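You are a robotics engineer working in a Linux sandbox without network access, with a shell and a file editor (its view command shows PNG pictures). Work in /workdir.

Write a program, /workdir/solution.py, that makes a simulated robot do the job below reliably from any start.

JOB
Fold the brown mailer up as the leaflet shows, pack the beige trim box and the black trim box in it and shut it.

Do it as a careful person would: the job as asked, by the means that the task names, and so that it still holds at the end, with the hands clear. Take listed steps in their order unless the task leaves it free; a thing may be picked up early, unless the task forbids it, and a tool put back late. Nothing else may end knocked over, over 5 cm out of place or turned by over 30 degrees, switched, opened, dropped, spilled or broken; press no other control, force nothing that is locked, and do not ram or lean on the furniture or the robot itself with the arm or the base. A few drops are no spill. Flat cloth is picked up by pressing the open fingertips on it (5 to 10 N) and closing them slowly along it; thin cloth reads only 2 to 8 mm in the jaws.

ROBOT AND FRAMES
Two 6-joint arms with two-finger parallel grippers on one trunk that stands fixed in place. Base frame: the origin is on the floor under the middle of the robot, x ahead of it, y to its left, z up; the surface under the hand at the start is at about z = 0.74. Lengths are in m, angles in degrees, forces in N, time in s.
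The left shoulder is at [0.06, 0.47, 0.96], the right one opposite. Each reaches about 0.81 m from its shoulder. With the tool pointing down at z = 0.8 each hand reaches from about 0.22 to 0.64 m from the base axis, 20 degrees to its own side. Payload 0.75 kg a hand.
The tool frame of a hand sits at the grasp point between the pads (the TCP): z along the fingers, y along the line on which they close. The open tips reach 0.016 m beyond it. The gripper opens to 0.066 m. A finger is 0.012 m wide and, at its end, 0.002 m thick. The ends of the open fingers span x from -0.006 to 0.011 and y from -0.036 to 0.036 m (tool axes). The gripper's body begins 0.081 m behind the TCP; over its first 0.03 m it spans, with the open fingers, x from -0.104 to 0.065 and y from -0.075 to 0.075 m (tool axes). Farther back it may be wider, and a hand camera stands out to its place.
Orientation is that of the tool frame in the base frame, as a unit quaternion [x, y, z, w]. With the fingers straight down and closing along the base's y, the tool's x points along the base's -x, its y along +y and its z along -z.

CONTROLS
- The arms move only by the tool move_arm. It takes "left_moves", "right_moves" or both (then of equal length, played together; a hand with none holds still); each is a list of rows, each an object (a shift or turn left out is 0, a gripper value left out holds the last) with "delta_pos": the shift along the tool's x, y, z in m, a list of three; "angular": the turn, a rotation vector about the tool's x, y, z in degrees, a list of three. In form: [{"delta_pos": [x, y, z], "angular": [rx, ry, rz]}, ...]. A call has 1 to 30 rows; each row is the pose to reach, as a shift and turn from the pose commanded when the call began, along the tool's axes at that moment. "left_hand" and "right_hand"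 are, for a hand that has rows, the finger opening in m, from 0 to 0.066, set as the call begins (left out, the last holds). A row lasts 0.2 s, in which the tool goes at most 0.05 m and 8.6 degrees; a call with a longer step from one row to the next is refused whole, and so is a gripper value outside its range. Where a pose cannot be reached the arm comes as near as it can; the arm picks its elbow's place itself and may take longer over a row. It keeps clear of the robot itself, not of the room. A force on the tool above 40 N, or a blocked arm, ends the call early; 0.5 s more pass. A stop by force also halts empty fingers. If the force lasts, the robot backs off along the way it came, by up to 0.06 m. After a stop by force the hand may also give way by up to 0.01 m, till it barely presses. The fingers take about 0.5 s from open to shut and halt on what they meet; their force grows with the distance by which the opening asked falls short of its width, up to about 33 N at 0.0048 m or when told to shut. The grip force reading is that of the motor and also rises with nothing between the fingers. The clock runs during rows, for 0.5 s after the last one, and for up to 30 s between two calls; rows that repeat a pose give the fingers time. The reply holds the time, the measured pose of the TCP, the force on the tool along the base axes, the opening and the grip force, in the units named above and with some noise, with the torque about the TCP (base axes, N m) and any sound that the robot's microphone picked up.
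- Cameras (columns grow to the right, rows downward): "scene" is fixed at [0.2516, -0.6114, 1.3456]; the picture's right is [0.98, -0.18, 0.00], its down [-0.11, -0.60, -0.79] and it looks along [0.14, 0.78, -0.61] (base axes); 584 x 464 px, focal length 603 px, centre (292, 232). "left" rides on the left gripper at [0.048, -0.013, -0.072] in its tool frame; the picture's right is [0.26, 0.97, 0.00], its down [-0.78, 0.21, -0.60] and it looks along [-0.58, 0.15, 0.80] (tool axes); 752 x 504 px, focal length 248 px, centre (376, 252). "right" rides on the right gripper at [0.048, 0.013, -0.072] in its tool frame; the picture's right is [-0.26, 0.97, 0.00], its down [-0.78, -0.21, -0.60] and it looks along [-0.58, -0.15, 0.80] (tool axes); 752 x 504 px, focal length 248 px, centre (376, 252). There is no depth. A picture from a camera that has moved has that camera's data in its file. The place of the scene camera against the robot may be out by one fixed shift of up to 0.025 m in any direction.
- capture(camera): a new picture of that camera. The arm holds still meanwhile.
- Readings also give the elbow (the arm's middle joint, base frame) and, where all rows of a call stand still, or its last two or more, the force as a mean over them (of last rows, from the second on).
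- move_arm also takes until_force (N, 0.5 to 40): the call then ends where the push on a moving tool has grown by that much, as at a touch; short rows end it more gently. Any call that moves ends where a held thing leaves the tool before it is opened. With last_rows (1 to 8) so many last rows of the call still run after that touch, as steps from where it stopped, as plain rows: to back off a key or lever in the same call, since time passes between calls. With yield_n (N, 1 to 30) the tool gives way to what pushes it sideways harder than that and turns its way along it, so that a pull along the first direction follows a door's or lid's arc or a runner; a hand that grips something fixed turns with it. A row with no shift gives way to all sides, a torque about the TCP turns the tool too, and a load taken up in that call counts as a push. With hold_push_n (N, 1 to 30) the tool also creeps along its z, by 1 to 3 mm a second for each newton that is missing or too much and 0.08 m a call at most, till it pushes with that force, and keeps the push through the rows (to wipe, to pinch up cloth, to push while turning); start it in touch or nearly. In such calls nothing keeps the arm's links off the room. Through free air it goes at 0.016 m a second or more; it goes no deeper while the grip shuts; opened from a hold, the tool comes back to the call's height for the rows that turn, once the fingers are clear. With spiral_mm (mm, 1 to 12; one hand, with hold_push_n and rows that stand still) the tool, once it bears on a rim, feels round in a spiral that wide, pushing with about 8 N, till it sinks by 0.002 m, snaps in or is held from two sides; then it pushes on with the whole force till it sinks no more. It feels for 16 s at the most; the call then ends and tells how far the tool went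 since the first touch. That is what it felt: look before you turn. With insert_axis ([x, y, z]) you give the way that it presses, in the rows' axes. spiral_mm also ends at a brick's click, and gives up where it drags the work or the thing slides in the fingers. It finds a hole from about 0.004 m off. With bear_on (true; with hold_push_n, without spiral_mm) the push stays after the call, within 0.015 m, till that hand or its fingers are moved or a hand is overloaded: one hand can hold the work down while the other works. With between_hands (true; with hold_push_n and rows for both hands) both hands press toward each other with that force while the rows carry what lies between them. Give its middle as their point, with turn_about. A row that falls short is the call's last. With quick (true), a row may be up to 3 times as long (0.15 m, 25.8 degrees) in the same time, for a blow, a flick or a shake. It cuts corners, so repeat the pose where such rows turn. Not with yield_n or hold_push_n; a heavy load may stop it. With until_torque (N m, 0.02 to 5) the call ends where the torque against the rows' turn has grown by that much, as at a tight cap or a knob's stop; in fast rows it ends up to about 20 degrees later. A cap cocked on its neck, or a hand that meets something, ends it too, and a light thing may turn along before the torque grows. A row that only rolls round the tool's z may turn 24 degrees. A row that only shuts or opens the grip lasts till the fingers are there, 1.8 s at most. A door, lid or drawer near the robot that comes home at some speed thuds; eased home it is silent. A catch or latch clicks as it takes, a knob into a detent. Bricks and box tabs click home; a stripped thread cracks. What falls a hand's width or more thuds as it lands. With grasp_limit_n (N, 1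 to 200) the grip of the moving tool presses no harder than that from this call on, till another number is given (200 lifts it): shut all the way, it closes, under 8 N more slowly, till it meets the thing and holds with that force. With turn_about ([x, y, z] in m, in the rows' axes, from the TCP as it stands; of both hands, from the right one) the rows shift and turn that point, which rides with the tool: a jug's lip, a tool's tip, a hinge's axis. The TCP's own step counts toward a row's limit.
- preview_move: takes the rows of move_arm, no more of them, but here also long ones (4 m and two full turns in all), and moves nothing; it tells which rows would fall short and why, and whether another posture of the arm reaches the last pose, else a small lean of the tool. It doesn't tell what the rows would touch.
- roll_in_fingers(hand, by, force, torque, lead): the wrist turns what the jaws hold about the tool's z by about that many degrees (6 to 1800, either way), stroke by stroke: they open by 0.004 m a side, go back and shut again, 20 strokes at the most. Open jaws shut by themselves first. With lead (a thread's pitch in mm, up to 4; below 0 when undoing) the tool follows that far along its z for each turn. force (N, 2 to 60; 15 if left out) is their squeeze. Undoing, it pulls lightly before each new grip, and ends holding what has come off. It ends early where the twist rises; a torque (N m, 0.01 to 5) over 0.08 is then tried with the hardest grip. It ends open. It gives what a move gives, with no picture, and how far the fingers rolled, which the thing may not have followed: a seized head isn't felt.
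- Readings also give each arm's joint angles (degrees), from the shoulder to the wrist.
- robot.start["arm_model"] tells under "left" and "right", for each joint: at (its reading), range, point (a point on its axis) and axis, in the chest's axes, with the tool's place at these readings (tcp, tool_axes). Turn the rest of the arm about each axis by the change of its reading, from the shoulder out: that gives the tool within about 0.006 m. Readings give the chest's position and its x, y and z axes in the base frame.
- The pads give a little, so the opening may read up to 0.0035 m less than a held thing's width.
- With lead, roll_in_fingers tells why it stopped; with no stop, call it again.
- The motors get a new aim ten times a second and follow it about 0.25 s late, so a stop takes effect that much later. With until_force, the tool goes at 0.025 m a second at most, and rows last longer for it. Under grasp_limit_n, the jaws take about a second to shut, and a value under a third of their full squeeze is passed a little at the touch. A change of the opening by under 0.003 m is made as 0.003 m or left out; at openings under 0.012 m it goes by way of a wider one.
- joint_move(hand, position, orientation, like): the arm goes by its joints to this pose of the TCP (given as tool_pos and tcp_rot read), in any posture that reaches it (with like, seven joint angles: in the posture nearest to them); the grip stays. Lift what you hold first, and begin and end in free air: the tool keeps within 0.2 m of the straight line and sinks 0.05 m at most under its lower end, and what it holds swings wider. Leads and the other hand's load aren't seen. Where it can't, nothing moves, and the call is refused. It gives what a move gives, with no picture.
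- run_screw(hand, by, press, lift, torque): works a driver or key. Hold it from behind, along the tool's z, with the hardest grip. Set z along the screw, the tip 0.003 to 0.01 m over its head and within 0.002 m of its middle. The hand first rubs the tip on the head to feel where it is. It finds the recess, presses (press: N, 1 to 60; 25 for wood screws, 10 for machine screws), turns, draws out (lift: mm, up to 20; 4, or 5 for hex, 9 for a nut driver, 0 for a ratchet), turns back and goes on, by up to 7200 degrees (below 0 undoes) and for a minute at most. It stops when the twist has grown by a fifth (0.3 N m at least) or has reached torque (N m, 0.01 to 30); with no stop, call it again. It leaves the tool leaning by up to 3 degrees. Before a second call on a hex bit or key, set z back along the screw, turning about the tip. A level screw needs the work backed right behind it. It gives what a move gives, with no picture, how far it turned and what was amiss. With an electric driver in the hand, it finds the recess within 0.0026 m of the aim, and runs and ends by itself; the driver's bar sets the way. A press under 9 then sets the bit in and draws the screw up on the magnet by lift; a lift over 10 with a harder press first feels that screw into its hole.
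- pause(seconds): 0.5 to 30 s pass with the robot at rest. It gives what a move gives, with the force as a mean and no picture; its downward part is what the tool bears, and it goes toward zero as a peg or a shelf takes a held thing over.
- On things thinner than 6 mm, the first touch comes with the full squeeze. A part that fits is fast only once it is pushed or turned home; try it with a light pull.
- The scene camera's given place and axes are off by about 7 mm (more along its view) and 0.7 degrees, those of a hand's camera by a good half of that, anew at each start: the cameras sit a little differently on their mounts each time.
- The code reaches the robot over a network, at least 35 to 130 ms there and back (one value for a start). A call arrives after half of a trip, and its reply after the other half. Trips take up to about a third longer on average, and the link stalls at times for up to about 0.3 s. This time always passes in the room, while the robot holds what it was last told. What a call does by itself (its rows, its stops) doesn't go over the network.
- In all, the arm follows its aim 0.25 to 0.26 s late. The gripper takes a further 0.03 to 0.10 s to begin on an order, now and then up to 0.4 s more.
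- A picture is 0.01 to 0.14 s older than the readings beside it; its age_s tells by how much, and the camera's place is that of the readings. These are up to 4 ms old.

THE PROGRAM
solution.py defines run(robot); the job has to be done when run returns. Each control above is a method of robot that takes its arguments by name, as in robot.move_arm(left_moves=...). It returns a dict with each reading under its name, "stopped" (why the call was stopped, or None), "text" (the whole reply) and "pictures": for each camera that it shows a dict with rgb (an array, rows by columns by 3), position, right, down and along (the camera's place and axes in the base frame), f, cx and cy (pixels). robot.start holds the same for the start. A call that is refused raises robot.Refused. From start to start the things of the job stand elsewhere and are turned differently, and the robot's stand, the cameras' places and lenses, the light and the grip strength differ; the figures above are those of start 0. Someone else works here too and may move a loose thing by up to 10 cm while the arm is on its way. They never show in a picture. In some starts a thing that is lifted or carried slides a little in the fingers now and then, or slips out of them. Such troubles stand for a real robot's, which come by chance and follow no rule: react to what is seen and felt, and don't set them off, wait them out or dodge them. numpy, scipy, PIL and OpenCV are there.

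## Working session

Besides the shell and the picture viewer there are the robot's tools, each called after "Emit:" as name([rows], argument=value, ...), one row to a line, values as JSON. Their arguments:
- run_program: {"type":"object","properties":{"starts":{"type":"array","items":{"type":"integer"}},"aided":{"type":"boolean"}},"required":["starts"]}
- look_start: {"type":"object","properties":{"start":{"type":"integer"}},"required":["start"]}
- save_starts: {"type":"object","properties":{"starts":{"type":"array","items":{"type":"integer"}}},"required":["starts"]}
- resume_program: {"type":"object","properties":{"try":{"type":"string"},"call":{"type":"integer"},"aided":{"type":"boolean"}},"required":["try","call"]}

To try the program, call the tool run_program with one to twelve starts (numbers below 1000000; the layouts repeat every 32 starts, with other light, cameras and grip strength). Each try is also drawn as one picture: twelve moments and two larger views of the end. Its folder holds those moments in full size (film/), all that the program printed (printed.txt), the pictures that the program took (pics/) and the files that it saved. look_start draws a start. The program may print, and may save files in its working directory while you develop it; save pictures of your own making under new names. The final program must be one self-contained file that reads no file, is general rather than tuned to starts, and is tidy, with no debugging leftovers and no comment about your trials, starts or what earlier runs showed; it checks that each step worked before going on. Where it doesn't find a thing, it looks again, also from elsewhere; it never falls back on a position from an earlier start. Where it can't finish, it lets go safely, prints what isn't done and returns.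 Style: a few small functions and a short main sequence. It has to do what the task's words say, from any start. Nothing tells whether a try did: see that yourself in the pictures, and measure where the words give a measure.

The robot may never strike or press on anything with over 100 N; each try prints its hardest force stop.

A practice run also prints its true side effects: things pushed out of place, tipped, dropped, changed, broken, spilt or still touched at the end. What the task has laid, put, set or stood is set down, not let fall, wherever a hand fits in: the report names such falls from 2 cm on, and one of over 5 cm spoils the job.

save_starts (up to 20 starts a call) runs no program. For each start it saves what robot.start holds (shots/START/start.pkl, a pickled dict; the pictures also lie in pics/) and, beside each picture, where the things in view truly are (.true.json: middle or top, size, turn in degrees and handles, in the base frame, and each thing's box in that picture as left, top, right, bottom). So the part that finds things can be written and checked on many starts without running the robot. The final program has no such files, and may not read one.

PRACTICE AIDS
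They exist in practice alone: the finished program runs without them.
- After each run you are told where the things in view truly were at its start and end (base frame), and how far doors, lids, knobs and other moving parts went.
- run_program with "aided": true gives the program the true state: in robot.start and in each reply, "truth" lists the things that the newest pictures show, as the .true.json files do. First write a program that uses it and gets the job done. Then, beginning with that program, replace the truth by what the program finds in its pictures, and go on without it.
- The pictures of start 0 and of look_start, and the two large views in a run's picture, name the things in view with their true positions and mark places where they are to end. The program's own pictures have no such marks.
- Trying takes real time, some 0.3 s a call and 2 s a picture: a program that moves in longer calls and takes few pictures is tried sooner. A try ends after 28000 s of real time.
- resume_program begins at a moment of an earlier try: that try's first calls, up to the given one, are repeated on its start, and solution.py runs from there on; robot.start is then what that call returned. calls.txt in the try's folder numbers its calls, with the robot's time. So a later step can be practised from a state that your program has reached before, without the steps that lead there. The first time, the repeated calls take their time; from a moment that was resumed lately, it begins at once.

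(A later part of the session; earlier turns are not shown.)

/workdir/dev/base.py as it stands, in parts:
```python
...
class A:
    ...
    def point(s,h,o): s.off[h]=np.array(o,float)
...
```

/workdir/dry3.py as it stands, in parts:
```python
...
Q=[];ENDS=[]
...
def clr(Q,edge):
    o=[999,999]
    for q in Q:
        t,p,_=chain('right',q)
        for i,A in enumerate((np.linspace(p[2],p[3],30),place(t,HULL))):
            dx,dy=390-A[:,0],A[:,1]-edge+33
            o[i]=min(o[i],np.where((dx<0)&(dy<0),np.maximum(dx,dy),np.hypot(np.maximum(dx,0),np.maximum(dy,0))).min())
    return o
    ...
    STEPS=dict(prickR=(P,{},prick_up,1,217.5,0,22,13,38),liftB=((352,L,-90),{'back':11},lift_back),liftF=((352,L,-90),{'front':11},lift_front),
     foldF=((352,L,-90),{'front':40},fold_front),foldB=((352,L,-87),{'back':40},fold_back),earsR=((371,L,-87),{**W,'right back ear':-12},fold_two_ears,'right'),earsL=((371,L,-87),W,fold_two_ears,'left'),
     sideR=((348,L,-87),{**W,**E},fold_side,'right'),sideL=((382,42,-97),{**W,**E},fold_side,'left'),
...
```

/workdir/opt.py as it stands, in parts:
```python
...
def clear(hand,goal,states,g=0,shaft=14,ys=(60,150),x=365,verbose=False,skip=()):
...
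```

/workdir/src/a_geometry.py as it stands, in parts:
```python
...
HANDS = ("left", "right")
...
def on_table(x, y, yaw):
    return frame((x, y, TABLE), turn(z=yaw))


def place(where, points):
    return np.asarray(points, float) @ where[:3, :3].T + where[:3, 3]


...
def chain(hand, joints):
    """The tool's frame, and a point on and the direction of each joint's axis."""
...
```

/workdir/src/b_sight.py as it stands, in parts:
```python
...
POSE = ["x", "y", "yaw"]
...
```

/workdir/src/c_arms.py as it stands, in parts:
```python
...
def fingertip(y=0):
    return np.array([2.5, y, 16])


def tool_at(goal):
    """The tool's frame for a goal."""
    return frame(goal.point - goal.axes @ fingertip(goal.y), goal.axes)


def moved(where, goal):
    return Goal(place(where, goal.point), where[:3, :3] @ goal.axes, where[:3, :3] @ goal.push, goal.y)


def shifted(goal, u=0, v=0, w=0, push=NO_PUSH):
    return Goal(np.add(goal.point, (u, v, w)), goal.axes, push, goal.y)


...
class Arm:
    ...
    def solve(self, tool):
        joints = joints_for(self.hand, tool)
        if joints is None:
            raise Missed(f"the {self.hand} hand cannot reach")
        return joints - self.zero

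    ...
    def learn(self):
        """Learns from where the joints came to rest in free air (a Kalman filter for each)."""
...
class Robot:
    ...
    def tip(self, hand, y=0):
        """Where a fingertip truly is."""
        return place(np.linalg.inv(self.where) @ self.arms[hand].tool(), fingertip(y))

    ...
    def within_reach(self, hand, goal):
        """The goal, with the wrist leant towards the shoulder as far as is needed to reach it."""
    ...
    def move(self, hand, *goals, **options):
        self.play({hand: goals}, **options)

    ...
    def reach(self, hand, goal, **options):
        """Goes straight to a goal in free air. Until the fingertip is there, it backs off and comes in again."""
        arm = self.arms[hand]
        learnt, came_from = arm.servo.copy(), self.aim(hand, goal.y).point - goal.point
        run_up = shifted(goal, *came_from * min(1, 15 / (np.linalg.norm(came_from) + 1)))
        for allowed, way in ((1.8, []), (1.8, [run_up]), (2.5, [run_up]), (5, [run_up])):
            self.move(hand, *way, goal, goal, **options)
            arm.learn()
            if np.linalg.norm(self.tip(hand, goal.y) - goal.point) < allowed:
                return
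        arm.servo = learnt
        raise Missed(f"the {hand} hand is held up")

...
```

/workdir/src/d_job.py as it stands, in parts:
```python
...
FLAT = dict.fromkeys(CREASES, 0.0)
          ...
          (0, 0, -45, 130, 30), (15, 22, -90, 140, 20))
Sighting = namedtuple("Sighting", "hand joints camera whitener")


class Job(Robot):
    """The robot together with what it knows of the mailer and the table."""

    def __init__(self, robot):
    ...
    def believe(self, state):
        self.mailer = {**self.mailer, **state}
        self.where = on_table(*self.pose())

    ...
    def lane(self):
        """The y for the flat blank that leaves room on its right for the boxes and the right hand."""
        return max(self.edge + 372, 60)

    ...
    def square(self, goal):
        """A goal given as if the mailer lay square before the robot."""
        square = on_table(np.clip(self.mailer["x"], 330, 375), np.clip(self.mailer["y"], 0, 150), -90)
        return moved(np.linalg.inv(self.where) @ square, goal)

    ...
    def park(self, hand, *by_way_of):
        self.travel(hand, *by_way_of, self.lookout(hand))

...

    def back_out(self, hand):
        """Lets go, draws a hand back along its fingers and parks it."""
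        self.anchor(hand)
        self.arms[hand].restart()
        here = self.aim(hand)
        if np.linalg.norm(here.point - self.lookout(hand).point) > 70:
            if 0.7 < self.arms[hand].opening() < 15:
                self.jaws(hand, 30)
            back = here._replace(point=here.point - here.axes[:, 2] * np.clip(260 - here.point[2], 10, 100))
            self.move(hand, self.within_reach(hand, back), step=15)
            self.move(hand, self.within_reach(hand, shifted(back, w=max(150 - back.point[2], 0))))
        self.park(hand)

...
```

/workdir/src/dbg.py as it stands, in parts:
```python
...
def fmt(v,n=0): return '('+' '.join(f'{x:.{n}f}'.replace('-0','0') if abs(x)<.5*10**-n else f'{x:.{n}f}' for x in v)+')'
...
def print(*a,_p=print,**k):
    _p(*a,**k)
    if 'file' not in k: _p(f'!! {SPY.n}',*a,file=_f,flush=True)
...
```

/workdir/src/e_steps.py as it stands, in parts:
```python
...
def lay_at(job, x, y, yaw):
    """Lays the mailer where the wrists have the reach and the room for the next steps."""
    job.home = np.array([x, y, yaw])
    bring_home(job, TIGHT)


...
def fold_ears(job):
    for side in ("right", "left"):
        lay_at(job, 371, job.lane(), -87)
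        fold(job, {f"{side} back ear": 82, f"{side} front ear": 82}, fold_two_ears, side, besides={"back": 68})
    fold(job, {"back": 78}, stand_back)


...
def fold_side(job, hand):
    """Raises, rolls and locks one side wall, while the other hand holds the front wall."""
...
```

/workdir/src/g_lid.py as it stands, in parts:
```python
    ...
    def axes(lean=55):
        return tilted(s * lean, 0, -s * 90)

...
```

```bash
cd /workdir; cat src/f_boxes.py src/g_lid.py src/h_main.py
```

```text
# ---------------------------------------------------------------- the trim boxes

SQUARE = on_table(0, 0, -90)
LEAST_ROOM = 5
# Points on the outside of a hand: the fingers, the rail they run on and the cameras.
HULL = np.array([(x, side * y, z) for side in (-1, 1) for x, y, z in (
    (0, 45, -10), (0, 58, -45), (28, 76, -81), (-28, 76, -81), (28, 40, -81), (67, 25, -80), (-104, 25, -98),
    (-112, 25, -125), (-60, 25, -110))])
# Blocks that the standing mailer fills, as middle and half size.
MAILER_BLOCKS = (((0, 0, 0), (90, 56, 66)), ((0, 85, 110), (130, 34, 116)))


def survey(job, aside=0):
    """Two views from the right hand that cover the table's right part."""
    views = []
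    for pitch in (-12, 35):
        job.travel("right", moved(np.linalg.inv(job.where) @ SQUARE, Goal((150 + aside, 325, 260), tilted(0, pitch))))
        views += job.views(["right"])
    return views


def find_boxes(job, count):
    """The places (x, y, yaw) of the boxes on the table. If some are missing, they are sought from elsewhere too."""
    views = []
    for aside in (0, -90, 40):
        views += survey(job, aside)
        job.edge = job.edge or find_edge(views)
        boxes = BoxFinder(views, job.mailer, job.edge).boxes()
        if len(boxes) >= count:
            break
    return boxes


def spot_box(job, box):
    """Finds a box anew from close above it."""
    finder = BoxFinder(job.views(["right"]), job.mailer, job.edge)
    seen = finder.fit(*box[:2])
    seen[2] = box[2] + (seen[2] - box[2] + 90) % 180 - 90
    if not finder.is_box(seen):
        raise Missed("the box has moved")
    return seen


def room(job, joints, standing):
    """How far the right arm keeps from the rack beside the table, the trunk, its limits and the standing mailer."""
    if joints is None:
        return -100
    tool, points, _ = chain("right", joints)
    hull, arm = place(tool, HULL), np.linspace(points[2], points[3], 12)

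    def from_rack(some):
        return np.hypot(np.maximum(385 - some[:, 0], 0), np.maximum(some[:, 1] - job.edge + 18, 0)).min()

    gaps = [from_rack(hull), from_rack(arm) - 35, np.hypot(*np.maximum(hull[:, ::2] - (170, 840), 0).T).min(),
            points[3, 0] - 175, 2 * (joints[2] - 25), 2 * (joints[4] - 15), 2 * (170 - abs(joints[[3, 5]]).max())]
    local = place(np.linalg.inv(job.where), hull)
    gaps += [(abs(local - middle) - half).max(axis=1).min() for middle, half in MAILER_BLOCKS if standing]
    return min(gaps)


def room_along(job, goals, standing):
    """The least room on the way from the right arm's present posture to the first goal, and straight on to the rest."""
    tools = [tool_at(moved(job.where, goal)) for goal in goals]
    postures = [joints_for("right", part_way(a, b, share))
                for a, b in zip(tools, tools[1:]) for share in np.linspace(0, 1, 9)]
    if any(joints is None for joints in postures) or abs(np.diff(postures, axis=0)).max() > 90:
        return -100
    postures += list(np.linspace(job.arms["right"].joints, postures[0], 12))
    return min(room(job, joints, standing) for joints in postures)


def astride(job, box, pitch, lean=0, w=0):
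    """The goal with the open jaws astride a box, the wrist pitched along its length."""
    return shifted(moved(np.linalg.inv(job.where) @ on_table(*box), Goal((0, 0, 5), tilted(lean, pitch, 180))), w=w)


def plan_carry(job, box, way_from, standing):
    """The roomiest way to take a box and carry it on: its room, the box's place as taken, the pitch and the lean."""
    def rate(box, pitch, lean):
        goals = [astride(job, box, pitch, lean, w) for w in (70, 0)]
        goals += way_from(goals[-1], pitch)[:3 if standing else None]
        return min(room_along(job, goals, standing), 25) - (pitch - 13 + abs(lean)) / 3

    options = product((box, box + (0, 0, 180)), (13, 21, 29), (0, -10, 10))
    return max(((rate(*option), *option) for option in options), key=lambda rated: rated[0])


def roomy_spot(job, box, way_from, standing):
    """The x and the y, near a box and not too near the table's edge, at which it could well be grasped."""
    def worth(spot):
        there = min(plan_carry(job, np.append(spot, box[2] + by), way_from, standing)[0] for by in (-12, 12))
        return min(there, 16) + (spot[1] - np.hypot(*spot - box[:2])) / 25

    return max(product(range(305, 386, 20), job.edge + np.array([70, 95, 120, 150])), key=worth)


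def pull_box(job, box, spot, standing):
    """Draws a box towards a spot, under the shut fingertips."""
    way = unit(spot - box[:2]) * min(np.hypot(*spot - box[:2]) + 8, 80)

    def goals(lean, pitch, roll):
        return [moved(np.linalg.inv(job.where) @ on_table(*box[:2] + way * share, -90),
                      Goal((0, 0, w), tilted(lean, pitch, roll))) for share, w in ((0, 80), (0, 20), (1, 20), (1, 80))]

    def rate(option):
        return min(room_along(job, goals(*option), standing), 30) - np.hypot(*option[:2]) / 10

    _, first, last, _ = goals(*max(product(range(-30, 31, 10), (0, 15, 30, 45), (0, 90, -90)), key=rate))
    job.press("right", first, 4)
    job.move("right", shifted(last, push=(0, 0, -4)), step=12)
    job.lift("right", 80)


def holds_box(job):
    return 38 < job.arms["right"].opening() < 45


def check_grip(job):
    if not holds_box(job):
        raise Missed("the box is not in the jaws")


def approach_box(job, box, way_from, standing):
    """Comes over a box, and gives the goal and the pitch for taking it. One out of reach is drawn nearer."""
    for _ in range(3):
        rating, planned, pitch, lean = plan_carry(job, box, way_from, standing)
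        if rating < LEAST_ROOM:
            pull_box(job, box, roomy_spot(job, box, way_from, standing), standing)
            raise Missed("the box had to be drawn nearer first")
        job.travel("right", astride(job, planned, pitch, lean, 70), opening=OPEN)
        box = spot_box(job, planned)
        if np.all(abs(box - planned) < 15):
            return astride(job, box, pitch, lean), pitch
    raise Missed("the box has moved")


def grasp_box(job, grasp):
    """Comes down astride a box and grips it lightly."""
    job.reach("right", shifted(grasp, w=28))
    job.move("right", shifted(grasp, w=7), shifted(grasp, w=7), step=8)
    if job.tip("right")[2] > 17:
        raise Missed("a finger came down on the box")
    job.move("right", grasp, grasp, step=8)
    job.jaws("right", 0, 8)
    check_grip(job)


def carry_box(job, box, way_from, standing=False):
    """Takes a box with a light grip, carries it along a way and sets it down at the end, or else where it lay."""
    grasp, pitch = approach_box(job, box, way_from, standing)
    grasp_box(job, grasp)
    *way, above, end = way_from(grasp, pitch)
    job.carrying = True
    try:
        for goal in way:
            job.move("right", goal, step=25)
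            check_grip(job)
        with suppress(Missed):
            job.reach("right", above, step=12)
        check_grip(job)
        job.move("right", end, end, step=4)
    except Missed:
        job.pause()
        job.arms["right"].restart()
        if holds_box(job):
            job.lift("right", max(goal.point[2] for goal in way))
            job.move("right", *way[1::-1], grasp, step=12)
        job.jaws("right", 48)
        raise
    finally:
        job.carrying = False
    job.jaws("right", 48)
    job.move("right", above, way[-1], step=15)


def corners_of(box):
    return place(on_table(*box), [(u, v, 0) for u in (-21, 21) for v in (-38, 38)])[:, :2]


def set_aside(job, box, others):
    """Sets a box down along the table's right edge."""
    def free(x):
        gaps = [corners_of(other) - (x, job.edge + 50) for other in others]
        return all(gap[:, 0].min() > 45 or gap[:, 0].max() < -45 or gap[:, 1].min() > 50 for gap in gaps)

    def way_from(grasp, pitch):
        return [shifted(grasp, w=35)] + [astride(job, spot, pitch, 0, w) for w in (35, 15, 0)]

    spot = next(filter(free, range(285, 460, 5)), 460), job.edge + 50, 180
    carry_box(job, box, way_from)
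    job.lift("right", 90)


def clear_table(job):
    """Moves the boxes out of the blank's way."""
    for _ in range(16):
        boxes = sorted(find_boxes(job, 2), key=lambda box: np.hypot(*box[:2] - shoulder("right")[:2]))
        in_the_way = [i for i, box in enumerate(boxes) if corners_of(box)[:, 1].max() > job.lane() - 265]
        if not in_the_way:
            job.park("right")
            return job.look()
        job.attempt(set_aside, boxes.pop(in_the_way[0]), boxes)
    raise Stuck("a trim box stays in the way")


def way_in(grasp, pitch, u=0, w=7):
    """The way from a grasp over the right wall and down to a place in the mailer."""
    axes = tilted(3, pitch, 180)
    return [shifted(grasp, w=88), Goal((160, -35, 95), axes), Goal((u, -15, 95), axes), Goal((u, -4, 60), axes),
            Goal((u, 5, w + 19), axes), Goal((u, 6, w), axes)]


def pack_box(job, box, u, w):
    carry_box(job, box, partial(way_in, u=u, w=w), standing=True)
    job.lift("right", 110)


def look_inside(job):
    """For each u across the mailer's floor, the length along v that boxes take up."""
    job.travel("right", Goal((0, -50, 135), tilted(3, 25, 180)))
    return boxes_inside(job.views(["right"])[0], job.where)


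def free_place(taken):
    """The u and the w at which the next box can be set down: on the floor, or else on the box that lies in the way."""
    for u in (-26, 23, 28):
        if taken[abs(FLOOR_U - u) <= 21].sum() < 400:
            return u, 7
    return np.clip(np.average(FLOOR_U, weights=taken), -26, 26), 27


def pack(job):
    """Packs boxes until none is left on the table."""
    lay_at(job, 375, 38, -90)
    for _ in range(16):
        taken = look_inside(job)
        packed = round(taken.sum() / 3600)
        boxes = find_boxes(job, 2 - packed)
        if not boxes:
            break
        box = min(boxes, key=lambda box: plan_carry(job, box, way_in, True)[0] < LEAST_ROOM)
        if not job.attempt(pack_box, box, *free_place(taken)):
            job.look()
    if boxes or not packed:
        raise Stuck("a trim box could not be packed")
    if packed < 2:
        print("No trim box is left on the table, but only one shows in the mailer.")
    job.park("right")
    job.look()


# ---------------------------------------------------------------- the lid

LID_HINGE, LID_LENGTH = np.array([0, 54.1, 64.3]), 104.6


def hold_lid(job, hand):
    """Pinches the tuck flap from above, which keeps the lid upright."""
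    s = SIDE[hand]
    grip = Goal(job.on("tuck", s * 28, 262, CARD / 2), tilted(s * 42, 0, -s * 90))
    job.travel(hand, shifted(grip, s * 130, -30, 55), shifted(grip, s * 50, 0, 50), opening=56)
    job.reach(hand, shifted(grip, s * 24, 0, 30))
    job.move(hand, grip, step=10)
    job.pinch(hand)
    job.move(hand, Goal((s * 28, 52, 209), grip.axes, (0, 0, -5)), step=5)
    job.believe({"back": 90, "lid": 0, "tuck": 0})


def let_lid_go(job, hand):
    s = SIDE[hand]
    job.relax(hand)
    job.jaws(hand, 50)
    job.move(hand, shifted(job.aim(hand), s * 50, 0, 50))
    job.park(hand, shifted(job.aim(hand), s * 70, -30, 10))


def fold_wing(job, hand):
    """Sweeps a wing forwards with the front finger, then squeezes it against the lid."""
    s, wing = SIDE[hand], f"{hand} wing"

    def axes(lean=55):
        return tilted(s * lean, 0, -s * 90)

    def at(angle, gap=3, force=0):
        panel, share = folded({**job.mailer, wing: angle})[wing], np.clip(angle / 90, 0, 1)
        point = place(panel, (s * (121 - 6 * share), 161 + 18 * share, -gap))
        return Goal(point, axes(35 + 20 * share), panel[:3, 2] * force, s * 34)

    start = min(job.mailer[wing], 75)
    hold_lid(job, OTHER[hand])
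    job.travel(hand, Goal((s * 175, 10, 200), axes(35)), shifted(at(start, 22), s * 30, 0, 50), opening=OPEN)
    job.reach(hand, at(start, 16))
    job.move(hand, *[at(angle, force=2) for angle in np.linspace(start, 135, 10)], step=6)
    job.move(hand, Goal(job.on("lid", s * 42, 177, 4), axes()), opening=12 if start < 45 else 9)
    job.pause(4)
    job.move(hand, Goal(job.on("lid", s * 46, 177, 24), axes()), opening=60)
    job.move(hand, Goal(job.on("lid", s * 120, 215, 30), axes(50)), step=12)
    job.park(hand, Goal((s * 170, -10, 200), axes(35)))
    let_lid_go(job, OTHER[hand])


def hold_wall(job):
    """Presses on the top of the right wall, outside the lid's way."""
    job.press("right", Goal((84, -5, 66), tilted(47)), 12, above=45)
    if job.tip("right")[2] < 60:
        raise Missed("the fingers slipped off the wall")


def on_tuck(lid, tuck, u, r, gap=0):
    """A point r along the tuck flap and gap off its outer face, with the lid and the flap at these angles."""
    return LID_HINGE + turn(x=lid) @ ((u, 0, LID_LENGTH) + turn(x=tuck) @ (0, gap, r))


def fold_tuck(job):
    """Takes the tuck flap by its faces and bends it past square, with the lid leant back."""
    def at(lid, tuck, r=30, u=-15):
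        return Goal(on_tuck(lid, tuck, u, r), turn(x=lid + tuck) @ tilted(-16, 0, 90))

    now = job.mailer["back"] + job.mailer["lid"] - 90, job.mailer["tuck"]
    hold_wall(job)
    job.travel("left", at(*now, 100, -110), at(*now, 85, -40), opening=50)
    job.reach("left", at(*now, 65, -25))
    job.move("left", at(*now), step=10)
    job.pinch("left", 25)
    job.move("left", *[at(lid, tuck) for lid, tuck in ((0, 20), (-4, 44), (-8, 66), (-12, 87), (-16, 109))
                       if tuck > now[1]], step=8)
    job.pause(4)
    job.move("left", at(-8, 75), at(-3, 55), step=10)
    job.jaws("left", 30)
    job.move("left", at(-3, 55, 85))
    job.park("left", at(-3, 40, 100, -110))
    job.lift("right", 130)
    job.park("right")


# As the lid comes down: its angle, the tuck flap's angle and the hand's pitch.
CRADLE = ((6, 114, 3), (20, 115, 5), (32, 115, 10), (45, 116, 16), (55, 117, 20), (61, 116, 22),
          (67, 112, 22), (72, 106, 22))


def lid_axes(pitch):
    return turn(x=pitch) @ tilted(-15, 0, 90)


def on_lid(lid, pitch, force=0, gap=1.3):
    """The goal with the rear finger on the lid at this angle."""
    return Goal(LID_HINGE + turn(x=lid) @ (10, gap, 78), lid_axes(pitch), (0, 0, -force), 22)


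def lower_lid(job, lid, tuck):
    """Brings the lid down with one finger on it, while the other steers the tuck flap in behind the front wall."""
    def on_flap(lid, tuck, pitch, opening, r, gap=1.3, force=0):
        return Goal(on_tuck(lid, tuck, 10, r, gap), lid_axes(pitch), (0, force / 3, -force), -opening / 2)

    def cradled(lid, tuck, pitch, force=3.5):
        return on_flap(lid, tuck, pitch, 44, (44 * cos(lid - pitch) - 1.8) / sin(tuck), force=force)

    pitch = np.interp(lid, (6, 55), (0, 20))
    above = on_flap(lid, tuck, pitch, OPEN, 75, 30)
    job.travel("left", shifted(above, -110, -10, 20), above, opening=OPEN)
    job.reach("left", on_flap(lid, tuck, pitch, OPEN, 47, 14))
    bend = [on_flap(lid + 1, angle, pitch, OPEN, 46, force=1) for angle in np.linspace(tuck, 114, 5)]
    job.move("left", *bend, step=6)
    job.move("left", cradled(max(lid, 6), 114, max(pitch, 3), 1), opening=44)
    job.move("left", *[cradled(*key) for key in CRADLE if key[0] > lid], on_lid(75, 14, 4), on_lid(80, 5, 4), step=6)


def shut_lid(job):
    """Lowers the lid and presses it home."""
    lid = job.mailer["back"] + job.mailer["lid"] - 90
    hold_wall(job)
    if lid < 66:
        lower_lid(job, lid, job.mailer["tuck"])
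    else:
        job.travel("left", shifted(on_lid(lid, 0), -80, 0, 90), on_lid(lid, 0, gap=30), opening=44)
    job.move("left", on_lid(85, 0, 4), on_lid(90, -3, 5), on_lid(90, -3, 8), step=4)
    job.pause(8)
    for hand in HANDS:
        job.lift(hand, 130)
        job.park(hand)


def close(job):
    """Folds the wings and the tuck flap, and shuts the lid."""
    y = max(job.edge + 370, 38)
    lay_at(job, 368, y, -87 - y / 20)
    for side in ("right", "left"):
        fold(job, {f"{side} wing": 89}, fold_wing, side)
    fold(job, {"tuck": 42}, fold_tuck)
    fold(job, {"lid": 85}, shut_lid, besides={"lid": 91, "tuck": 88})


# ---------------------------------------------------------------- the job

STAGES = (("come to the table", come_forward), ("find the mailer", calibrate), ("make room", clear_table),
          ("raise the front and back walls", raise_walls), ("fold the ears in", fold_ears),
          ("roll the side walls in", fold_sides), ("pack the trim boxes", pack), ("shut the lid", close))


def run(robot):
    job = Job(robot)
    for number, (_, stage) in enumerate(STAGES):
        try:
            if not any(job.attempt(stage) for _ in range(3)):
                raise Stuck("a hand is held up")
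        except (Stuck, ValueError) as trouble:
            job.withdraw()
            print(f"Stopped: {trouble}. Not done: {', '.join(name for name, _ in STAGES[number:])}.")
            return
    print("The mailer is shut.")
```

```bash
cd /workdir; cat src/a_geometry.py; cat fin.sh mk.sh rs.sh; cat dry.py
```

```text
"""Folds the brown mailer, packs the two trim boxes in it and shuts it.

Lengths are in mm, angles in degrees and forces in N. The mailer's frame has its
origin on the table under the middle of the base, u to the right, v towards the
lid and w up. A frame is a 4 x 4 matrix.
"""
import re
from collections import namedtuple
from contextlib import suppress
from functools import partial
from itertools import product

import cv2
import numpy as np
from scipy.ndimage import map_coordinates
from scipy.optimize import differential_evolution, least_squares
from scipy.spatial.transform import Rotation

TABLE = 740.0
CARD = 2.6
HANDS = ("left", "right")
SIDE = {"left": -1, "right": 1}
OTHER = {"left": "right", "right": "left"}


class Missed(Exception):
    """A try at a step went wrong; it may be tried again."""


class Stuck(Exception):
    """The job cannot be finished."""


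# ---------------------------------------------------------------- geometry

def cos(angle):
    return np.cos(np.radians(angle))


def sin(angle):
    return np.sin(np.radians(angle))


def turn(x=0, y=0, z=0):
    """The rotation matrix of a rotation vector."""
    return cv2.Rodrigues(np.radians([x, y, z]))[0]


def turn_of(axes):
    """The rotation vector of a rotation matrix."""
    return Rotation.from_matrix(axes).as_rotvec(degrees=True)


def frame(origin=(0, 0, 0), axes=np.eye(3)):
    result = np.eye(4)
    result[:3, :3], result[:3, 3] = axes, origin
    return result


def nudge(twist):
    """The frame of a small shift and turn."""
    return frame(twist[:3], turn(*twist[3:]))


def part_way(a, b, share):
    """The frame that lies this share of the way from one to another."""
    step = np.linalg.inv(a) @ b
    return a @ nudge(np.concatenate([step[:3, 3], turn_of(step[:3, :3])]) * share)


def on_table(x, y, yaw):
    return frame((x, y, TABLE), turn(z=yaw))


def place(where, points):
    return np.asarray(points, float) @ where[:3, :3].T + where[:3, 3]


def unit(vectors):
    return vectors / (np.linalg.norm(vectors, axis=-1, keepdims=True) + 1e-9)


# ---------------------------------------------------------------- the arms' kinematics

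UPPER_ARM, FOREARM, HAND = np.array([59.55, 0, 300]), 300.0, 199.7


def shoulder(hand):
    return np.array([60.0, -470 * SIDE[hand], 960])


def chain(hand, joints):
    """The tool's frame, and a point on and the direction of each joint's axis."""
    s = SIDE[hand]
    swing = turn(z=s * joints[0])
    upper = swing @ turn(y=joints[1])
    fore = upper @ turn(y=joints[2])
    twist = fore @ turn(z=s * joints[3])
    bend = twist @ turn(y=joints[4])
    elbow = shoulder(hand) + upper @ UPPER_ARM
    wrist = elbow + fore[:, 2] * FOREARM
    tool = frame(wrist + bend[:, 2] * HAND, bend @ turn(z=s * joints[5]))
    points = [shoulder(hand)] * 2 + [elbow] + [wrist] * 3
    axes = [(0, 0, s), swing[:, 1], swing[:, 1], s * fore[:, 2], twist[:, 1], s * bend[:, 2]]
    return tool, np.array(points), np.array(axes)


def joints_for(hand, tool):
    """The joint angles that give this tool frame, or None if it is out of reach."""
    s, upper = SIDE[hand], np.linalg.norm(UPPER_ARM)
    x, y, z = wrist = place(tool, (0, 0, -HAND)) - shoulder(hand)
    span = np.linalg.norm(wrist)
    if span >= upper + FOREARM:
        return None
    crank = np.arctan2(UPPER_ARM[0], UPPER_ARM[2])
    at_shoulder = np.arccos((upper ** 2 + span ** 2 - FOREARM ** 2) / (2 * upper * span))
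    at_elbow = np.arccos((upper ** 2 + FOREARM ** 2 - span ** 2) / (2 * upper * FOREARM))
    q1, q2, q3 = np.degrees([np.arctan2(y, x), np.arctan2(np.hypot(x, y), z) - at_shoulder - crank,
                             np.pi - at_elbow + crank])
    m = (turn(z=q1) @ turn(y=q2 + q3)).T @ tool[:3, :3]
    q4, q5, q6 = np.degrees([np.arctan2(m[1, 2], m[0, 2]), np.arccos(min(m[2, 2], 1)), np.arctan2(m[2, 1], -m[2, 0])])
    return np.array([s * q1, q2, q3, s * q4, q5, s * q6])


# ---------------------------------------------------------------- the mailer

Panel = namedtuple("Panel", "parent outward crease outline")


def die_cut():
    """The panels of the flat blank; each hangs on its parent by a crease at that distance along outward."""
    def across(half):
        return half + [(-u, v) for u, v in half[::-1]]

    def along(half):
        return half + [(u, -v) for u, v in half[::-1]]

    tuck = [(72.5, 221.7), (72.5, 257), (70.8, 265.3), (66, 272.4), (58.5, 277.3), (50, 279)]
    front = [(85, -54.1), (85, -116.5), (9.5, -116.5), (8.2, -111.7), (4.7, -108.3)]
    wing = [(77, 215), (130, 196), (130, 165), (122.5, 152.5), (112, 140.5), (101, 130), (89, 122.5), (77, 119)]
    ear = [(85, 115), (108, 114), (133.5, 99.5), (133.5, 61), (130, 57), (85, 57)]
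    inner = [(158, 51.5), (217.5, 48), (217.5, 39), (221, 37), (221, 20), (217.5, 18)]
    panels = {"base": Panel(None, None, 0, across([(88.2, 54.1), (88.2, -54.1)])),
              "front": Panel("base", (0, -1), 54.1, across(front)),
              "back": Panel("base", (0, 1), 54.1, across([(85, 117.1), (85, 54.1)])),
              "lid": Panel("back", (0, 1), 117.1, across([(77, 221.7), (77, 117.1)])),
              "tuck": Panel("lid", (0, 1), 221.7, across(tuck))}
    for side, s in SIDE.items():
        for name, parent, crease, outline in (
                ("wing", "lid", 77, wing), ("back ear", "back", 85, ear),
                ("front ear", "front", 85, [(u, -v) for u, v in ear]),
                ("outer", "base", 88.2, along([(88.2, 55), (151.3, 55)])),
                ("top", f"{side} outer", 151.3, along([(151.3, 51.5), (158, 51.5)])),
                ("inner", f"{side} top", 158, along(inner))):
            panels[f"{side} {name}"] = Panel(parent, (s, 0), crease, [(s * u, v) for u, v in outline])
    return panels


PANELS = die_cut()


def folded(angles):
    """Each panel's frame in the mailer's frame, with the creases at these angles."""
    frames = {"base": np.eye(4)}
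    for name, panel in list(PANELS.items())[1:]:
        (u, v), angle = panel.outward, angles.get(name, 0)
        hinge, axes = np.array([u * panel.crease, v * panel.crease, CARD / 2]), turn(v * angle, -u * angle)
        frames[name] = frames[panel.parent] @ frame(hinge - axes @ hinge, axes)
    return frames


def rim_of(outline, spacing=4):
    """Points along an outline, and the way along it at each, so that the inside lies to the left."""
    corners = np.array(outline, np.float32)
    if cv2.contourArea(corners, oriented=True) < 0:
        corners = corners[::-1]
    points, ways = [], []
    for a, b in zip(corners, np.roll(corners, -1, axis=0)):
        count = int(np.linalg.norm(b - a) / spacing)
        points += [(*(a + (b - a) * (i + 0.5) / count), CARD / 2) for i in range(count)]
        ways += [(*unit(b - a), 0)] * count
    return np.array(points), np.array(ways)


RIMS = {name: rim_of(panel.outline) for name, panel in PANELS.items()}
FACES = {name: np.array([[(u, v, w) for u, v in panel.outline] for w in (0, CARD)]) for name, panel in PANELS.items()}


def blank_map():
    """The number of the panel at each mm of the flat blank, or -1."""
    labels = np.full((601, 601), -1, np.int32)
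    for number, panel in enumerate(PANELS.values()):
        cv2.fillPoly(labels, [np.round(np.add(panel.outline, 300)).astype(np.int32)], number)
    return labels


BLANK = blank_map()


def panel_at(points):
    cells = np.clip(points[..., :2] + 300.5, 0, 600).astype(int)
    return BLANK[cells[..., 1], cells[..., 0]]
#!/bin/bash
cd /workdir/src; cat [a-h]_*.py > ../solution.py; python3 -m py_compile ../solution.py; awk 'length>120' ../solution.py
#!/bin/bash
cd /workdir/src; cat [a-h]_*.py dbg.py "$@" > ../solution.py; python3 -m py_compile ../solution.py
#!/bin/bash
# rs.sh RUN CALL script
cd /workdir; python3 -c "
import pickle,glob
print('SAVED='+repr(pickle.load(open(glob.glob('runs/$1*/states.pkl')[0],'rb'))[$2]))" > src/_state.py
./mk.sh _state.py $3
# dry.py: runs solution.py's main against a robot that follows perfectly; prints tight clearances
import sys,os
os.chdir('/tmp'); src=open('/workdir/solution.py').read(); exec(src); DRY=True
from scipy.spatial import cKDTree
def log(*a): print(*a)
class Fake:
    class Refused(Exception): pass
    def __init__(s): s.g={h:66. for h in HANDS}; s.q={'left':np.array([-40,0,100,0,50,0.]),'right':np.array([-40,0,100,0,50,0.])}; s.start=s.reading(); s.start['pictures']={h:dict(right=[1,0,0],down=[0,1,0],along=[0,0,1],position=[0,0,0]) for h in HANDS}; s.true={}; s.n=0
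    def reading(s):
        r=dict(text='click' if 'lock' in s.who() else '',stopped=None)
        for h in HANDS:
            q=s.job.arms[h].joints if hasattr(s,'job') else s.q[h]; t=chain(h,q)[0]
            r.update({h+'_tool_pos':t[:3,3]/1000,h+'_tcp_rot':Rotation.from_matrix(t[:3,:3]).as_quat(),h+'_joint angles':np.insert(q,2,0),h+'_opening':s.g[h]/1000,h+'_wrist_force':np.zeros(3)})
        return r
    who=Spy.who
    def move_arm(s,**k):
        b=s.job; s.n+=1
        for h in HANDS:
            if h+'_moves' not in k: continue
            s.g[h]=max(k.get(h+'_hand',s.g[h]/1000)*1000,(55 if 'prick' in s.who() else 2.6)*(k.get('grasp_limit_n',200)<200)); n=len(k[h+'_moves']); rows,s.rows[h]=s.rows[h][:n],s.rows[h][n:]; o=b.arms[OTHER[h]]; who=s.who()
            if not rows: continue
            c=near(h,[t for t,_ in rows],s.g[h],b.mailer,who.startswith('travel'),cKDTree(np.vstack(list(handpts(o.hand,o.aim(),s.g[o.hand]).values()))[::3]),getattr(b,'edge',None),MARGIN)
            Q=np.array([q for _,q in rows]); lim=Q[:,4].min()<14 or Q[:,4].max()>120 or abs(Q[:,[3,5]]).max()>168 or Q[:,1].min()<-100 or Q[:,2].min()<22
            if h=='right' and b.edge:
                A=np.vstack([np.linspace(*chain(h,q)[1][2:4],12) for _,q in rows]); d=np.hypot(np.maximum(385-A[:,0],0),A[:,1]-b.edge+18).min() if (A[:,0]>385).all() else np.where(A[:,0]>385,A[:,1]-b.edge+18,np.hypot(385-A[:,0],np.maximum(A[:,1]-b.edge+18,0))).min()
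                if d-35<MARGIN: c+=f' forearm:{d-35:.0f}'
            if ONLY and not any(o in c for o in ONLY): continue
            if c or lim: print(s.n,who,h[0],fmt(place(np.linalg.inv(b.where)@rows[-1][0],fingertip())),*(['q'+fmt(Q.min(0))+fmt(Q.max(0))] if lim else []),'|',c)
        return s.reading()
    def pause(s,**k): return s.reading()
    def joint_move(s,**k): return s.reading()
    def capture(s,*a,**k): pass
    def keep(s,*a): print('==',*a)
MARGIN=10; ONLY=()
SPY=Fake(); SPY.rows={h:[] for h in HANDS}; job=Job(SPY); SPY.job=job
if 'SAVED' in globals():
    d,t,n,_=pickle.loads(zlib.decompress(SAVED)); arms=d.pop('arms'); job.__dict__.update(d); SPY.true=t; job.believe({**job.mailer,**t})
    for h in HANDS: job.arms[h].joints=arms[h]['joints']+arms[h]['zero']
for a in job.arms.values(): a.reading=SPY.reading()
for a in sys.argv[1:]: exec(a)
job.believe(job.mailer)
Job.look=lambda s,expected=None,hands=None:s.believe(expected) if expected and 'x' not in expected else None
Job.picture=lambda s,h:None; Arm.learn=lambda s:None
for h in HANDS: job.park(h)
for st in RUN: st(job)
```

```bash
cd /workdir; cp -r src src_bak8; ./mk.sh x1.py; time python3 dry3.py 0 1
```

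```text
step                 -230             -280             -330
prickR   999/999 b 999/999 169/129 b 168/129 186/141 b 185/141
liftB    173/121 b 173/121 173/121 b 173/121 183/134 b 183/134
liftF    159/121 b 142/121 170/121 b 151/121 183/134 b 170/134
foldF    159/121 b 142/121 170/121 b 151/121 183/134 b 170/134
foldB      116/85 b 86/41   123/85 b 90/41 141/103 b 108/59
earsR       33/78 b -9/30     43/78 b 1/30    65/95 b 25/47
earsL     133/77 b 142/94  137/77 b 148/94 153/94 b 164/111
sideR        60/57 b 24/4     62/57 b 24/4    78/75 b 32/22
sideL       115/5 b 111/6  131/42 b 130/50  154/87 b 154/98
wingR      51/104 b 17/78   58/103 b 23/83   69/103 b 32/88
wingL     76/104 b 96/109 75/104 b 103/109 77/104 b 112/109
tuck     132/109 b 95/109 133/109 b 89/109 135/109 b 85/109
(202 -75 223) (270 -171 1146) (151 106)
(194 -62 209) (293 -163 1134) (137 106)
(186 -49 196) (317 -157 1121) (124 109)
(179 -36 182) (341 -152 1105) (110 116)
(173 -22 168) (365 -150 1088) (96 125)
(167 -7 155) (388 -149 1070) (82 129)
(162 8 142) (412 -151 1050) (68 130)
(158 24 129) (434 -155 1030) (54 133)
(156 41 116) (456 -161 1007) (40 135)
(148 58 101) (474 -158 987) (34 143)
(136 73 82) (488 -145 968) (35 156)
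(126 86 62) (500 -134 947) (36 167)
(121 91 51) (505 -129 937) (37 172)
(117 87 20) (501 -125 906) (40 175)
(118 81 19) (495 -126 905) (42 174)
(120 69 16) (483 -129 902) (46 172)
(122 59 17) (471 -132 903) (50 169)
(122 48 18) (453 -134 904) (57 168)
(118 38 18) (429 -133 904) (70 172)
(112 29 19) (397 -127 905) (90 175)
(104 23 20) (379 -118 905) (106 178)
(97 20 20) (375 -112 906) (111 184)
(90 19 21) (374 -105 907) (115 191)
(83 18 23) (375 -99 908) (118 199)
(73 20 24) (376 -90 907) (121 206)
(63 25 25) (377 -83 905) (124 206)
(55 33 25) (369 -77 898) (132 202)
(50 42 24) (361 -72 891) (139 198)
(56 32 25) (369 -78 898) (131 201)
(65 24 25) (374 -85 904) (125 203)
(77 19 24) (375 -94 907) (120 205)
(88 18 22) (374 -103 907) (116 194)
(96 19 20) (373 -111 906) (112 184)
(117 23 37) (378 -131 923) (99 164)
(137 27 54) (382 -151 940) (85 144)
real	0m19.559s
user	0m18.604s
sys	0m0.255s
```

```bash
cd /workdir; cat m124.py; ls runs | tail -8; cat reachstat.py
```

```text
import sys, glob, os, json, numpy as np, cv2
run=sys.argv[1]
tiles=[];ends=[]
for d in sorted(glob.glob(f'runs/{run}_start*')):
    names=sorted(os.path.basename(p) for p in glob.glob(d+'/pics/*.png'))
    names=[n for n in names if n.split('_')[0].isdigit()]
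    names.sort(key=lambda n:int(n.split('_')[0]))
    # last right picture that looks steeply down
    best=None
    for n in names:
        if 'right' not in n: continue
        j=json.load(open(d+'/pics/'+n[:-4]+'.json'))
        j=j.get('camera',j)
        pos=np.array(j['position']); 
        if pos[1]>-0.08 and 0.2<pos[0]: best=n
    im=cv2.imread(d+'/pics/'+best)
    im=cv2.resize(im[0:380,126:626],(400,304))
    cv2.putText(im,d[-3:]+' '+best,(4,18),0,0.55,(0,255,255),2)
    tiles.append(im)
    e=cv2.imread(sorted(glob.glob(d+'/film/*.png'))[-1]); e=cv2.resize(e,(400,318))
    cv2.putText(e,d[-3:],(4,18),0,0.55,(0,255,255),2); ends.append(e)
def grid(t):
    while len(t)%4: t.append(t[0]*0)
    return np.vstack([np.hstack(t[i:i+4]) for i in range(0,len(t),4)])
cv2.imwrite('inside_m.png',grid(tiles)); cv2.imwrite('ends_m.png',grid(ends))
125_start416
125_start420
125_start450
126_start405
126_start408
127_start405
128_start408
129_start408
import re,sys,glob,numpy as np
S=[]
for f in glob.glob(f'/workdir/runs/{sys.argv[1]}_*/out.txt'):
    cur=[]
    for l in open(f):
        m=re.match(r'[#.]\d+ reach<\S+ . \(.*?\) e\((.*?)\)',l)
        if m: cur.append(np.linalg.norm([float(x) for x in m[1].split()]))
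        elif cur: S.append(cur); cur=[]
for k in range(5):
    v=[s[k] for s in S if len(s)>k]
    if v: print(k,len(v),np.percentile(v,[50,90,100]).round(1))
print('final',np.percentile([s[-1] for s in S],[50,90,99]).round(1))
```

```bash
cd /workdir; cat >> dry3.py <<'E'
if len(argv)>2:
    job.edge=-230; job.believe({**FLAT,**W,**E,**dict(zip(POSE,(382,42,-97)))})
    for h in HANDS: job.park(h)
    Q.clear(); fold_side(job,'left'); print()
    for q in Q[::2]: t,p,_=chain('right',q); print(fmt(place(np.linalg.inv(job.where)@t,fingertip())),fmt(p[3]),fmt(clr([q],-230)))
E
python3 dry3.py 0 1 1 | tail -32
```

```text
(83 -58 121) (299 -158 1036) (136 90)
(67 -58 104) (301 -142 1019) (143 99)
(50 -58 76) (303 -125 991) (150 110)
(45 -58 68) (303 -121 983) (152 113)
(37 -58 52) (305 -112 967) (156 120)
(32 -58 44) (305 -108 959) (157 123)
(32 -58 44) (305 -108 959) (157 123)
(32 -58 43) (305 -108 958) (157 123)
(32 -58 43) (305 -108 958) (157 123)
(32 -58 43) (305 -108 958) (157 123)
(32 -58 43) (305 -108 958) (157 123)
(55 -58 83) (302 -131 998) (148 106)
(83 -58 120) (299 -158 1035) (136 90)
(117 -61 149) (292 -191 1064) (122 82)
(152 -68 173) (281 -225 1088) (116 79)
(155 -67 177) (280 -228 1092) (115 72)
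(159 -67 181) (279 -231 1097) (115 57)
(162 -66 185) (278 -234 1101) (115 42)
(166 -65 188) (278 -237 1105) (115 29)
(170 -64 192) (277 -240 1109) (115 17)
(173 -63 196) (276 -243 1113) (116 10)
(177 -62 199) (275 -246 1117) (116 15)
(181 -61 203) (274 -249 1121) (117 18)
(185 -60 206) (273 -252 1125) (118 9)
(190 -59 209) (272 -256 1128) (119 5)
(194 -58 212) (270 -259 1132) (120 14)
(198 -57 216) (269 -262 1136) (121 24)
(202 -56 219) (268 -265 1139) (122 35)
(207 -54 222) (266 -268 1143) (124 45)
(211 -53 225) (265 -272 1147) (125 38)
(216 -52 228) (264 -275 1150) (126 34)
(218 -51 230) (263 -276 1152) (127 32)
```

```bash
cd /workdir; python3 - <<'E'
def sub(f,a,b):
    s=open(f).read(); assert s.count(a)==1,(f,a,s.count(a)); open(f,'w').write(s.replace(a,b))
sub('src/c_arms.py','''        for allowed, way in ((1.8, []), (1.8, [run_up]), (2.5, [run_up]), (5, [run_up])):
            self.move(hand, *way, goal, goal, **options)
            arm.learn()
            if np.linalg.norm(self.tip(hand, goal.y) - goal.point) < allowed:
                return
''','''        for tried, allowed in enumerate((1.8, 1.8, 2.5, 4, 5, 6)):
            self.move(hand, *[run_up] * bool(tried), goal, goal, **options)
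            arm.learn()
            off = np.linalg.norm(self.tip(hand, goal.y) - goal.point)
            if off < allowed:
                return
            if off > 10 and tried >= 2:
                break
''')
sub('src/d_job.py','''        square = on_table(np.clip(self.mailer["x"], 330, 375), np.clip(self.mailer["y"], 0, 150), -90)
''','''        least_y = max(self.edge + 315, 0) if self.edge else 0
        square = on_table(np.clip(self.mailer["x"], 330, 375), np.clip(self.mailer["y"], least_y, 150), -90)
''')
sub('src/d_job.py','''    def back_out(self, hand):
        """Lets go, draws a hand back along its fingers and parks it."""
''','''    def from_rack(self, joints):
        """How far the right hand and its forearm keep from the rack."""
        def gap(points):
            return np.hypot(np.maximum(385 - points[:, 0], 0), np.maximum(points[:, 1] - self.edge + 18, 0)).min()

        tool, points, _ = chain("right", joints)
        return min(gap(place(tool, HULL)), gap(np.linspace(points[2], points[3], 12)) - 35)

    def drawn_back(self, hand, here):
        """A goal drawn back along the fingers, and also towards the robot where the rack leaves no room for that."""
        along = here.axes[:, 2] * np.clip(260 - here.point[2], 10, 100)
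        for share, nearer in ((1, 0), (0.7, 0), (0.7, 30), (0.7, 60), (0.7, 90)):
            back = self.within_reach(hand, shifted(here, *-share * along - (0, nearer, 0)))
            if hand == "left" or not self.edge:
                break
            if self.from_rack(self.arms[hand].solve(tool_at(moved(self.where, back)))) > 0:
                break
        return back

    def back_out(self, hand):
        """Lets go, draws a hand back and parks it."""
''')
sub('src/d_job.py','''            back = here._replace(point=here.point - here.axes[:, 2] * np.clip(260 - here.point[2], 10, 100))
            self.move(hand, self.within_reach(hand, back), step=15)
''','''            back = self.drawn_back(hand, here)
            self.move(hand, back, step=15)
''')
sub('src/d_job.py','''Sighting = namedtuple("Sighting", "hand joints camera whitener")
''','''Sighting = namedtuple("Sighting", "hand joints camera whitener")
# Points on the outside of a hand: the fingers, the rail they run on and the cameras.
HULL = np.array([(x, side * y, z) for side in (-1, 1) for x, y, z in (
    (0, 45, -10), (0, 58, -45), (28, 76, -81), (-28, 76, -81), (28, 40, -81), (67, 25, -80), (-104, 25, -98),
    (-112, 25, -125), (-60, 25, -110))])
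''')
sub('src/f_boxes.py','''# Points on the outside of a hand: the fingers, the rail they run on and the cameras.
HULL = np.array([(x, side * y, z) for side in (-1, 1) for x, y, z in (
    (0, 45, -10), (0, 58, -45), (28, 76, -81), (-28, 76, -81), (28, 40, -81), (67, 25, -80), (-104, 25, -98),
    (-112, 25, -125), (-60, 25, -110))])
''','')
sub('src/f_boxes.py','''    hull, arm = place(tool, HULL), np.linspace(points[2], points[3], 12)

    def from_rack(some):
        return np.hypot(np.maximum(385 - some[:, 0], 0), np.maximum(some[:, 1] - job.edge + 18, 0)).min()

    gaps = [from_rack(hull), from_rack(arm) - 35, np.hypot(*np.maximum(hull[:, ::2] - (170, 840), 0).T).min(),
            points[3, 0] - 175, 2 * (joints[2] - 25), 2 * (joints[4] - 15), 2 * (170 - abs(joints[[3, 5]]).max())]
''','''    hull = place(tool, HULL)
    gaps = [job.from_rack(joints), np.hypot(*np.maximum(hull[:, ::2] - (170, 840), 0).T).min(), points[3, 0] - 175,
            2 * (joints[2] - 25), 2 * (joints[4] - 15), 2 * (170 - abs(joints[[3, 5]]).max())]
''')
sub('src/e_steps.py','lay_at(job, 371, job.lane(), -87)','lay_at(job, 371, job.lane() + 12, -87)')
E
sed -i 's/(371,L,-87)/(371,L+12,-87)/g' dry3.py; ./mk.sh x1.py; python3 dry3.py
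```

```text
step                 -230             -280             -330
prickR   999/999 b 999/999 169/129 b 168/129 186/141 b 185/141
liftB    173/121 b 173/121 173/121 b 173/121 183/134 b 183/134
liftF    159/121 b 142/121 170/121 b 151/121 183/134 b 170/134
foldF    159/121 b 142/121 170/121 b 151/121 183/134 b 170/134
foldB      116/85 b 86/41   123/85 b 90/41 141/103 b 108/59
earsR       40/90 b 43/41    50/90 b 53/41   73/107 b 55/58
earsL    140/87 b 148/104 144/88 b 154/105 160/106 b 170/123
sideR       60/57 b 51/32    62/57 b 51/32    78/75 b 54/45
sideL     116/20 b 115/25  131/42 b 130/50  154/87 b 154/98
wingR      51/104 b 52/97   58/103 b 55/98  69/103 b 53/100
wingL     76/104 b 96/109 75/104 b 103/109 77/104 b 112/109
tuck     132/109 b 95/109 133/109 b 89/109 135/109 b 85/109
```

```bash
cd /workdir; ./fin.sh; cp solution.py final_v4.py; grep -nE "truth|open\(|dbg|pickle|SAVED" solution.py; wc -l solution.py; python3 -m pyflakes solution.py 2>/dev/null
```

```text
1837 solution.py
```

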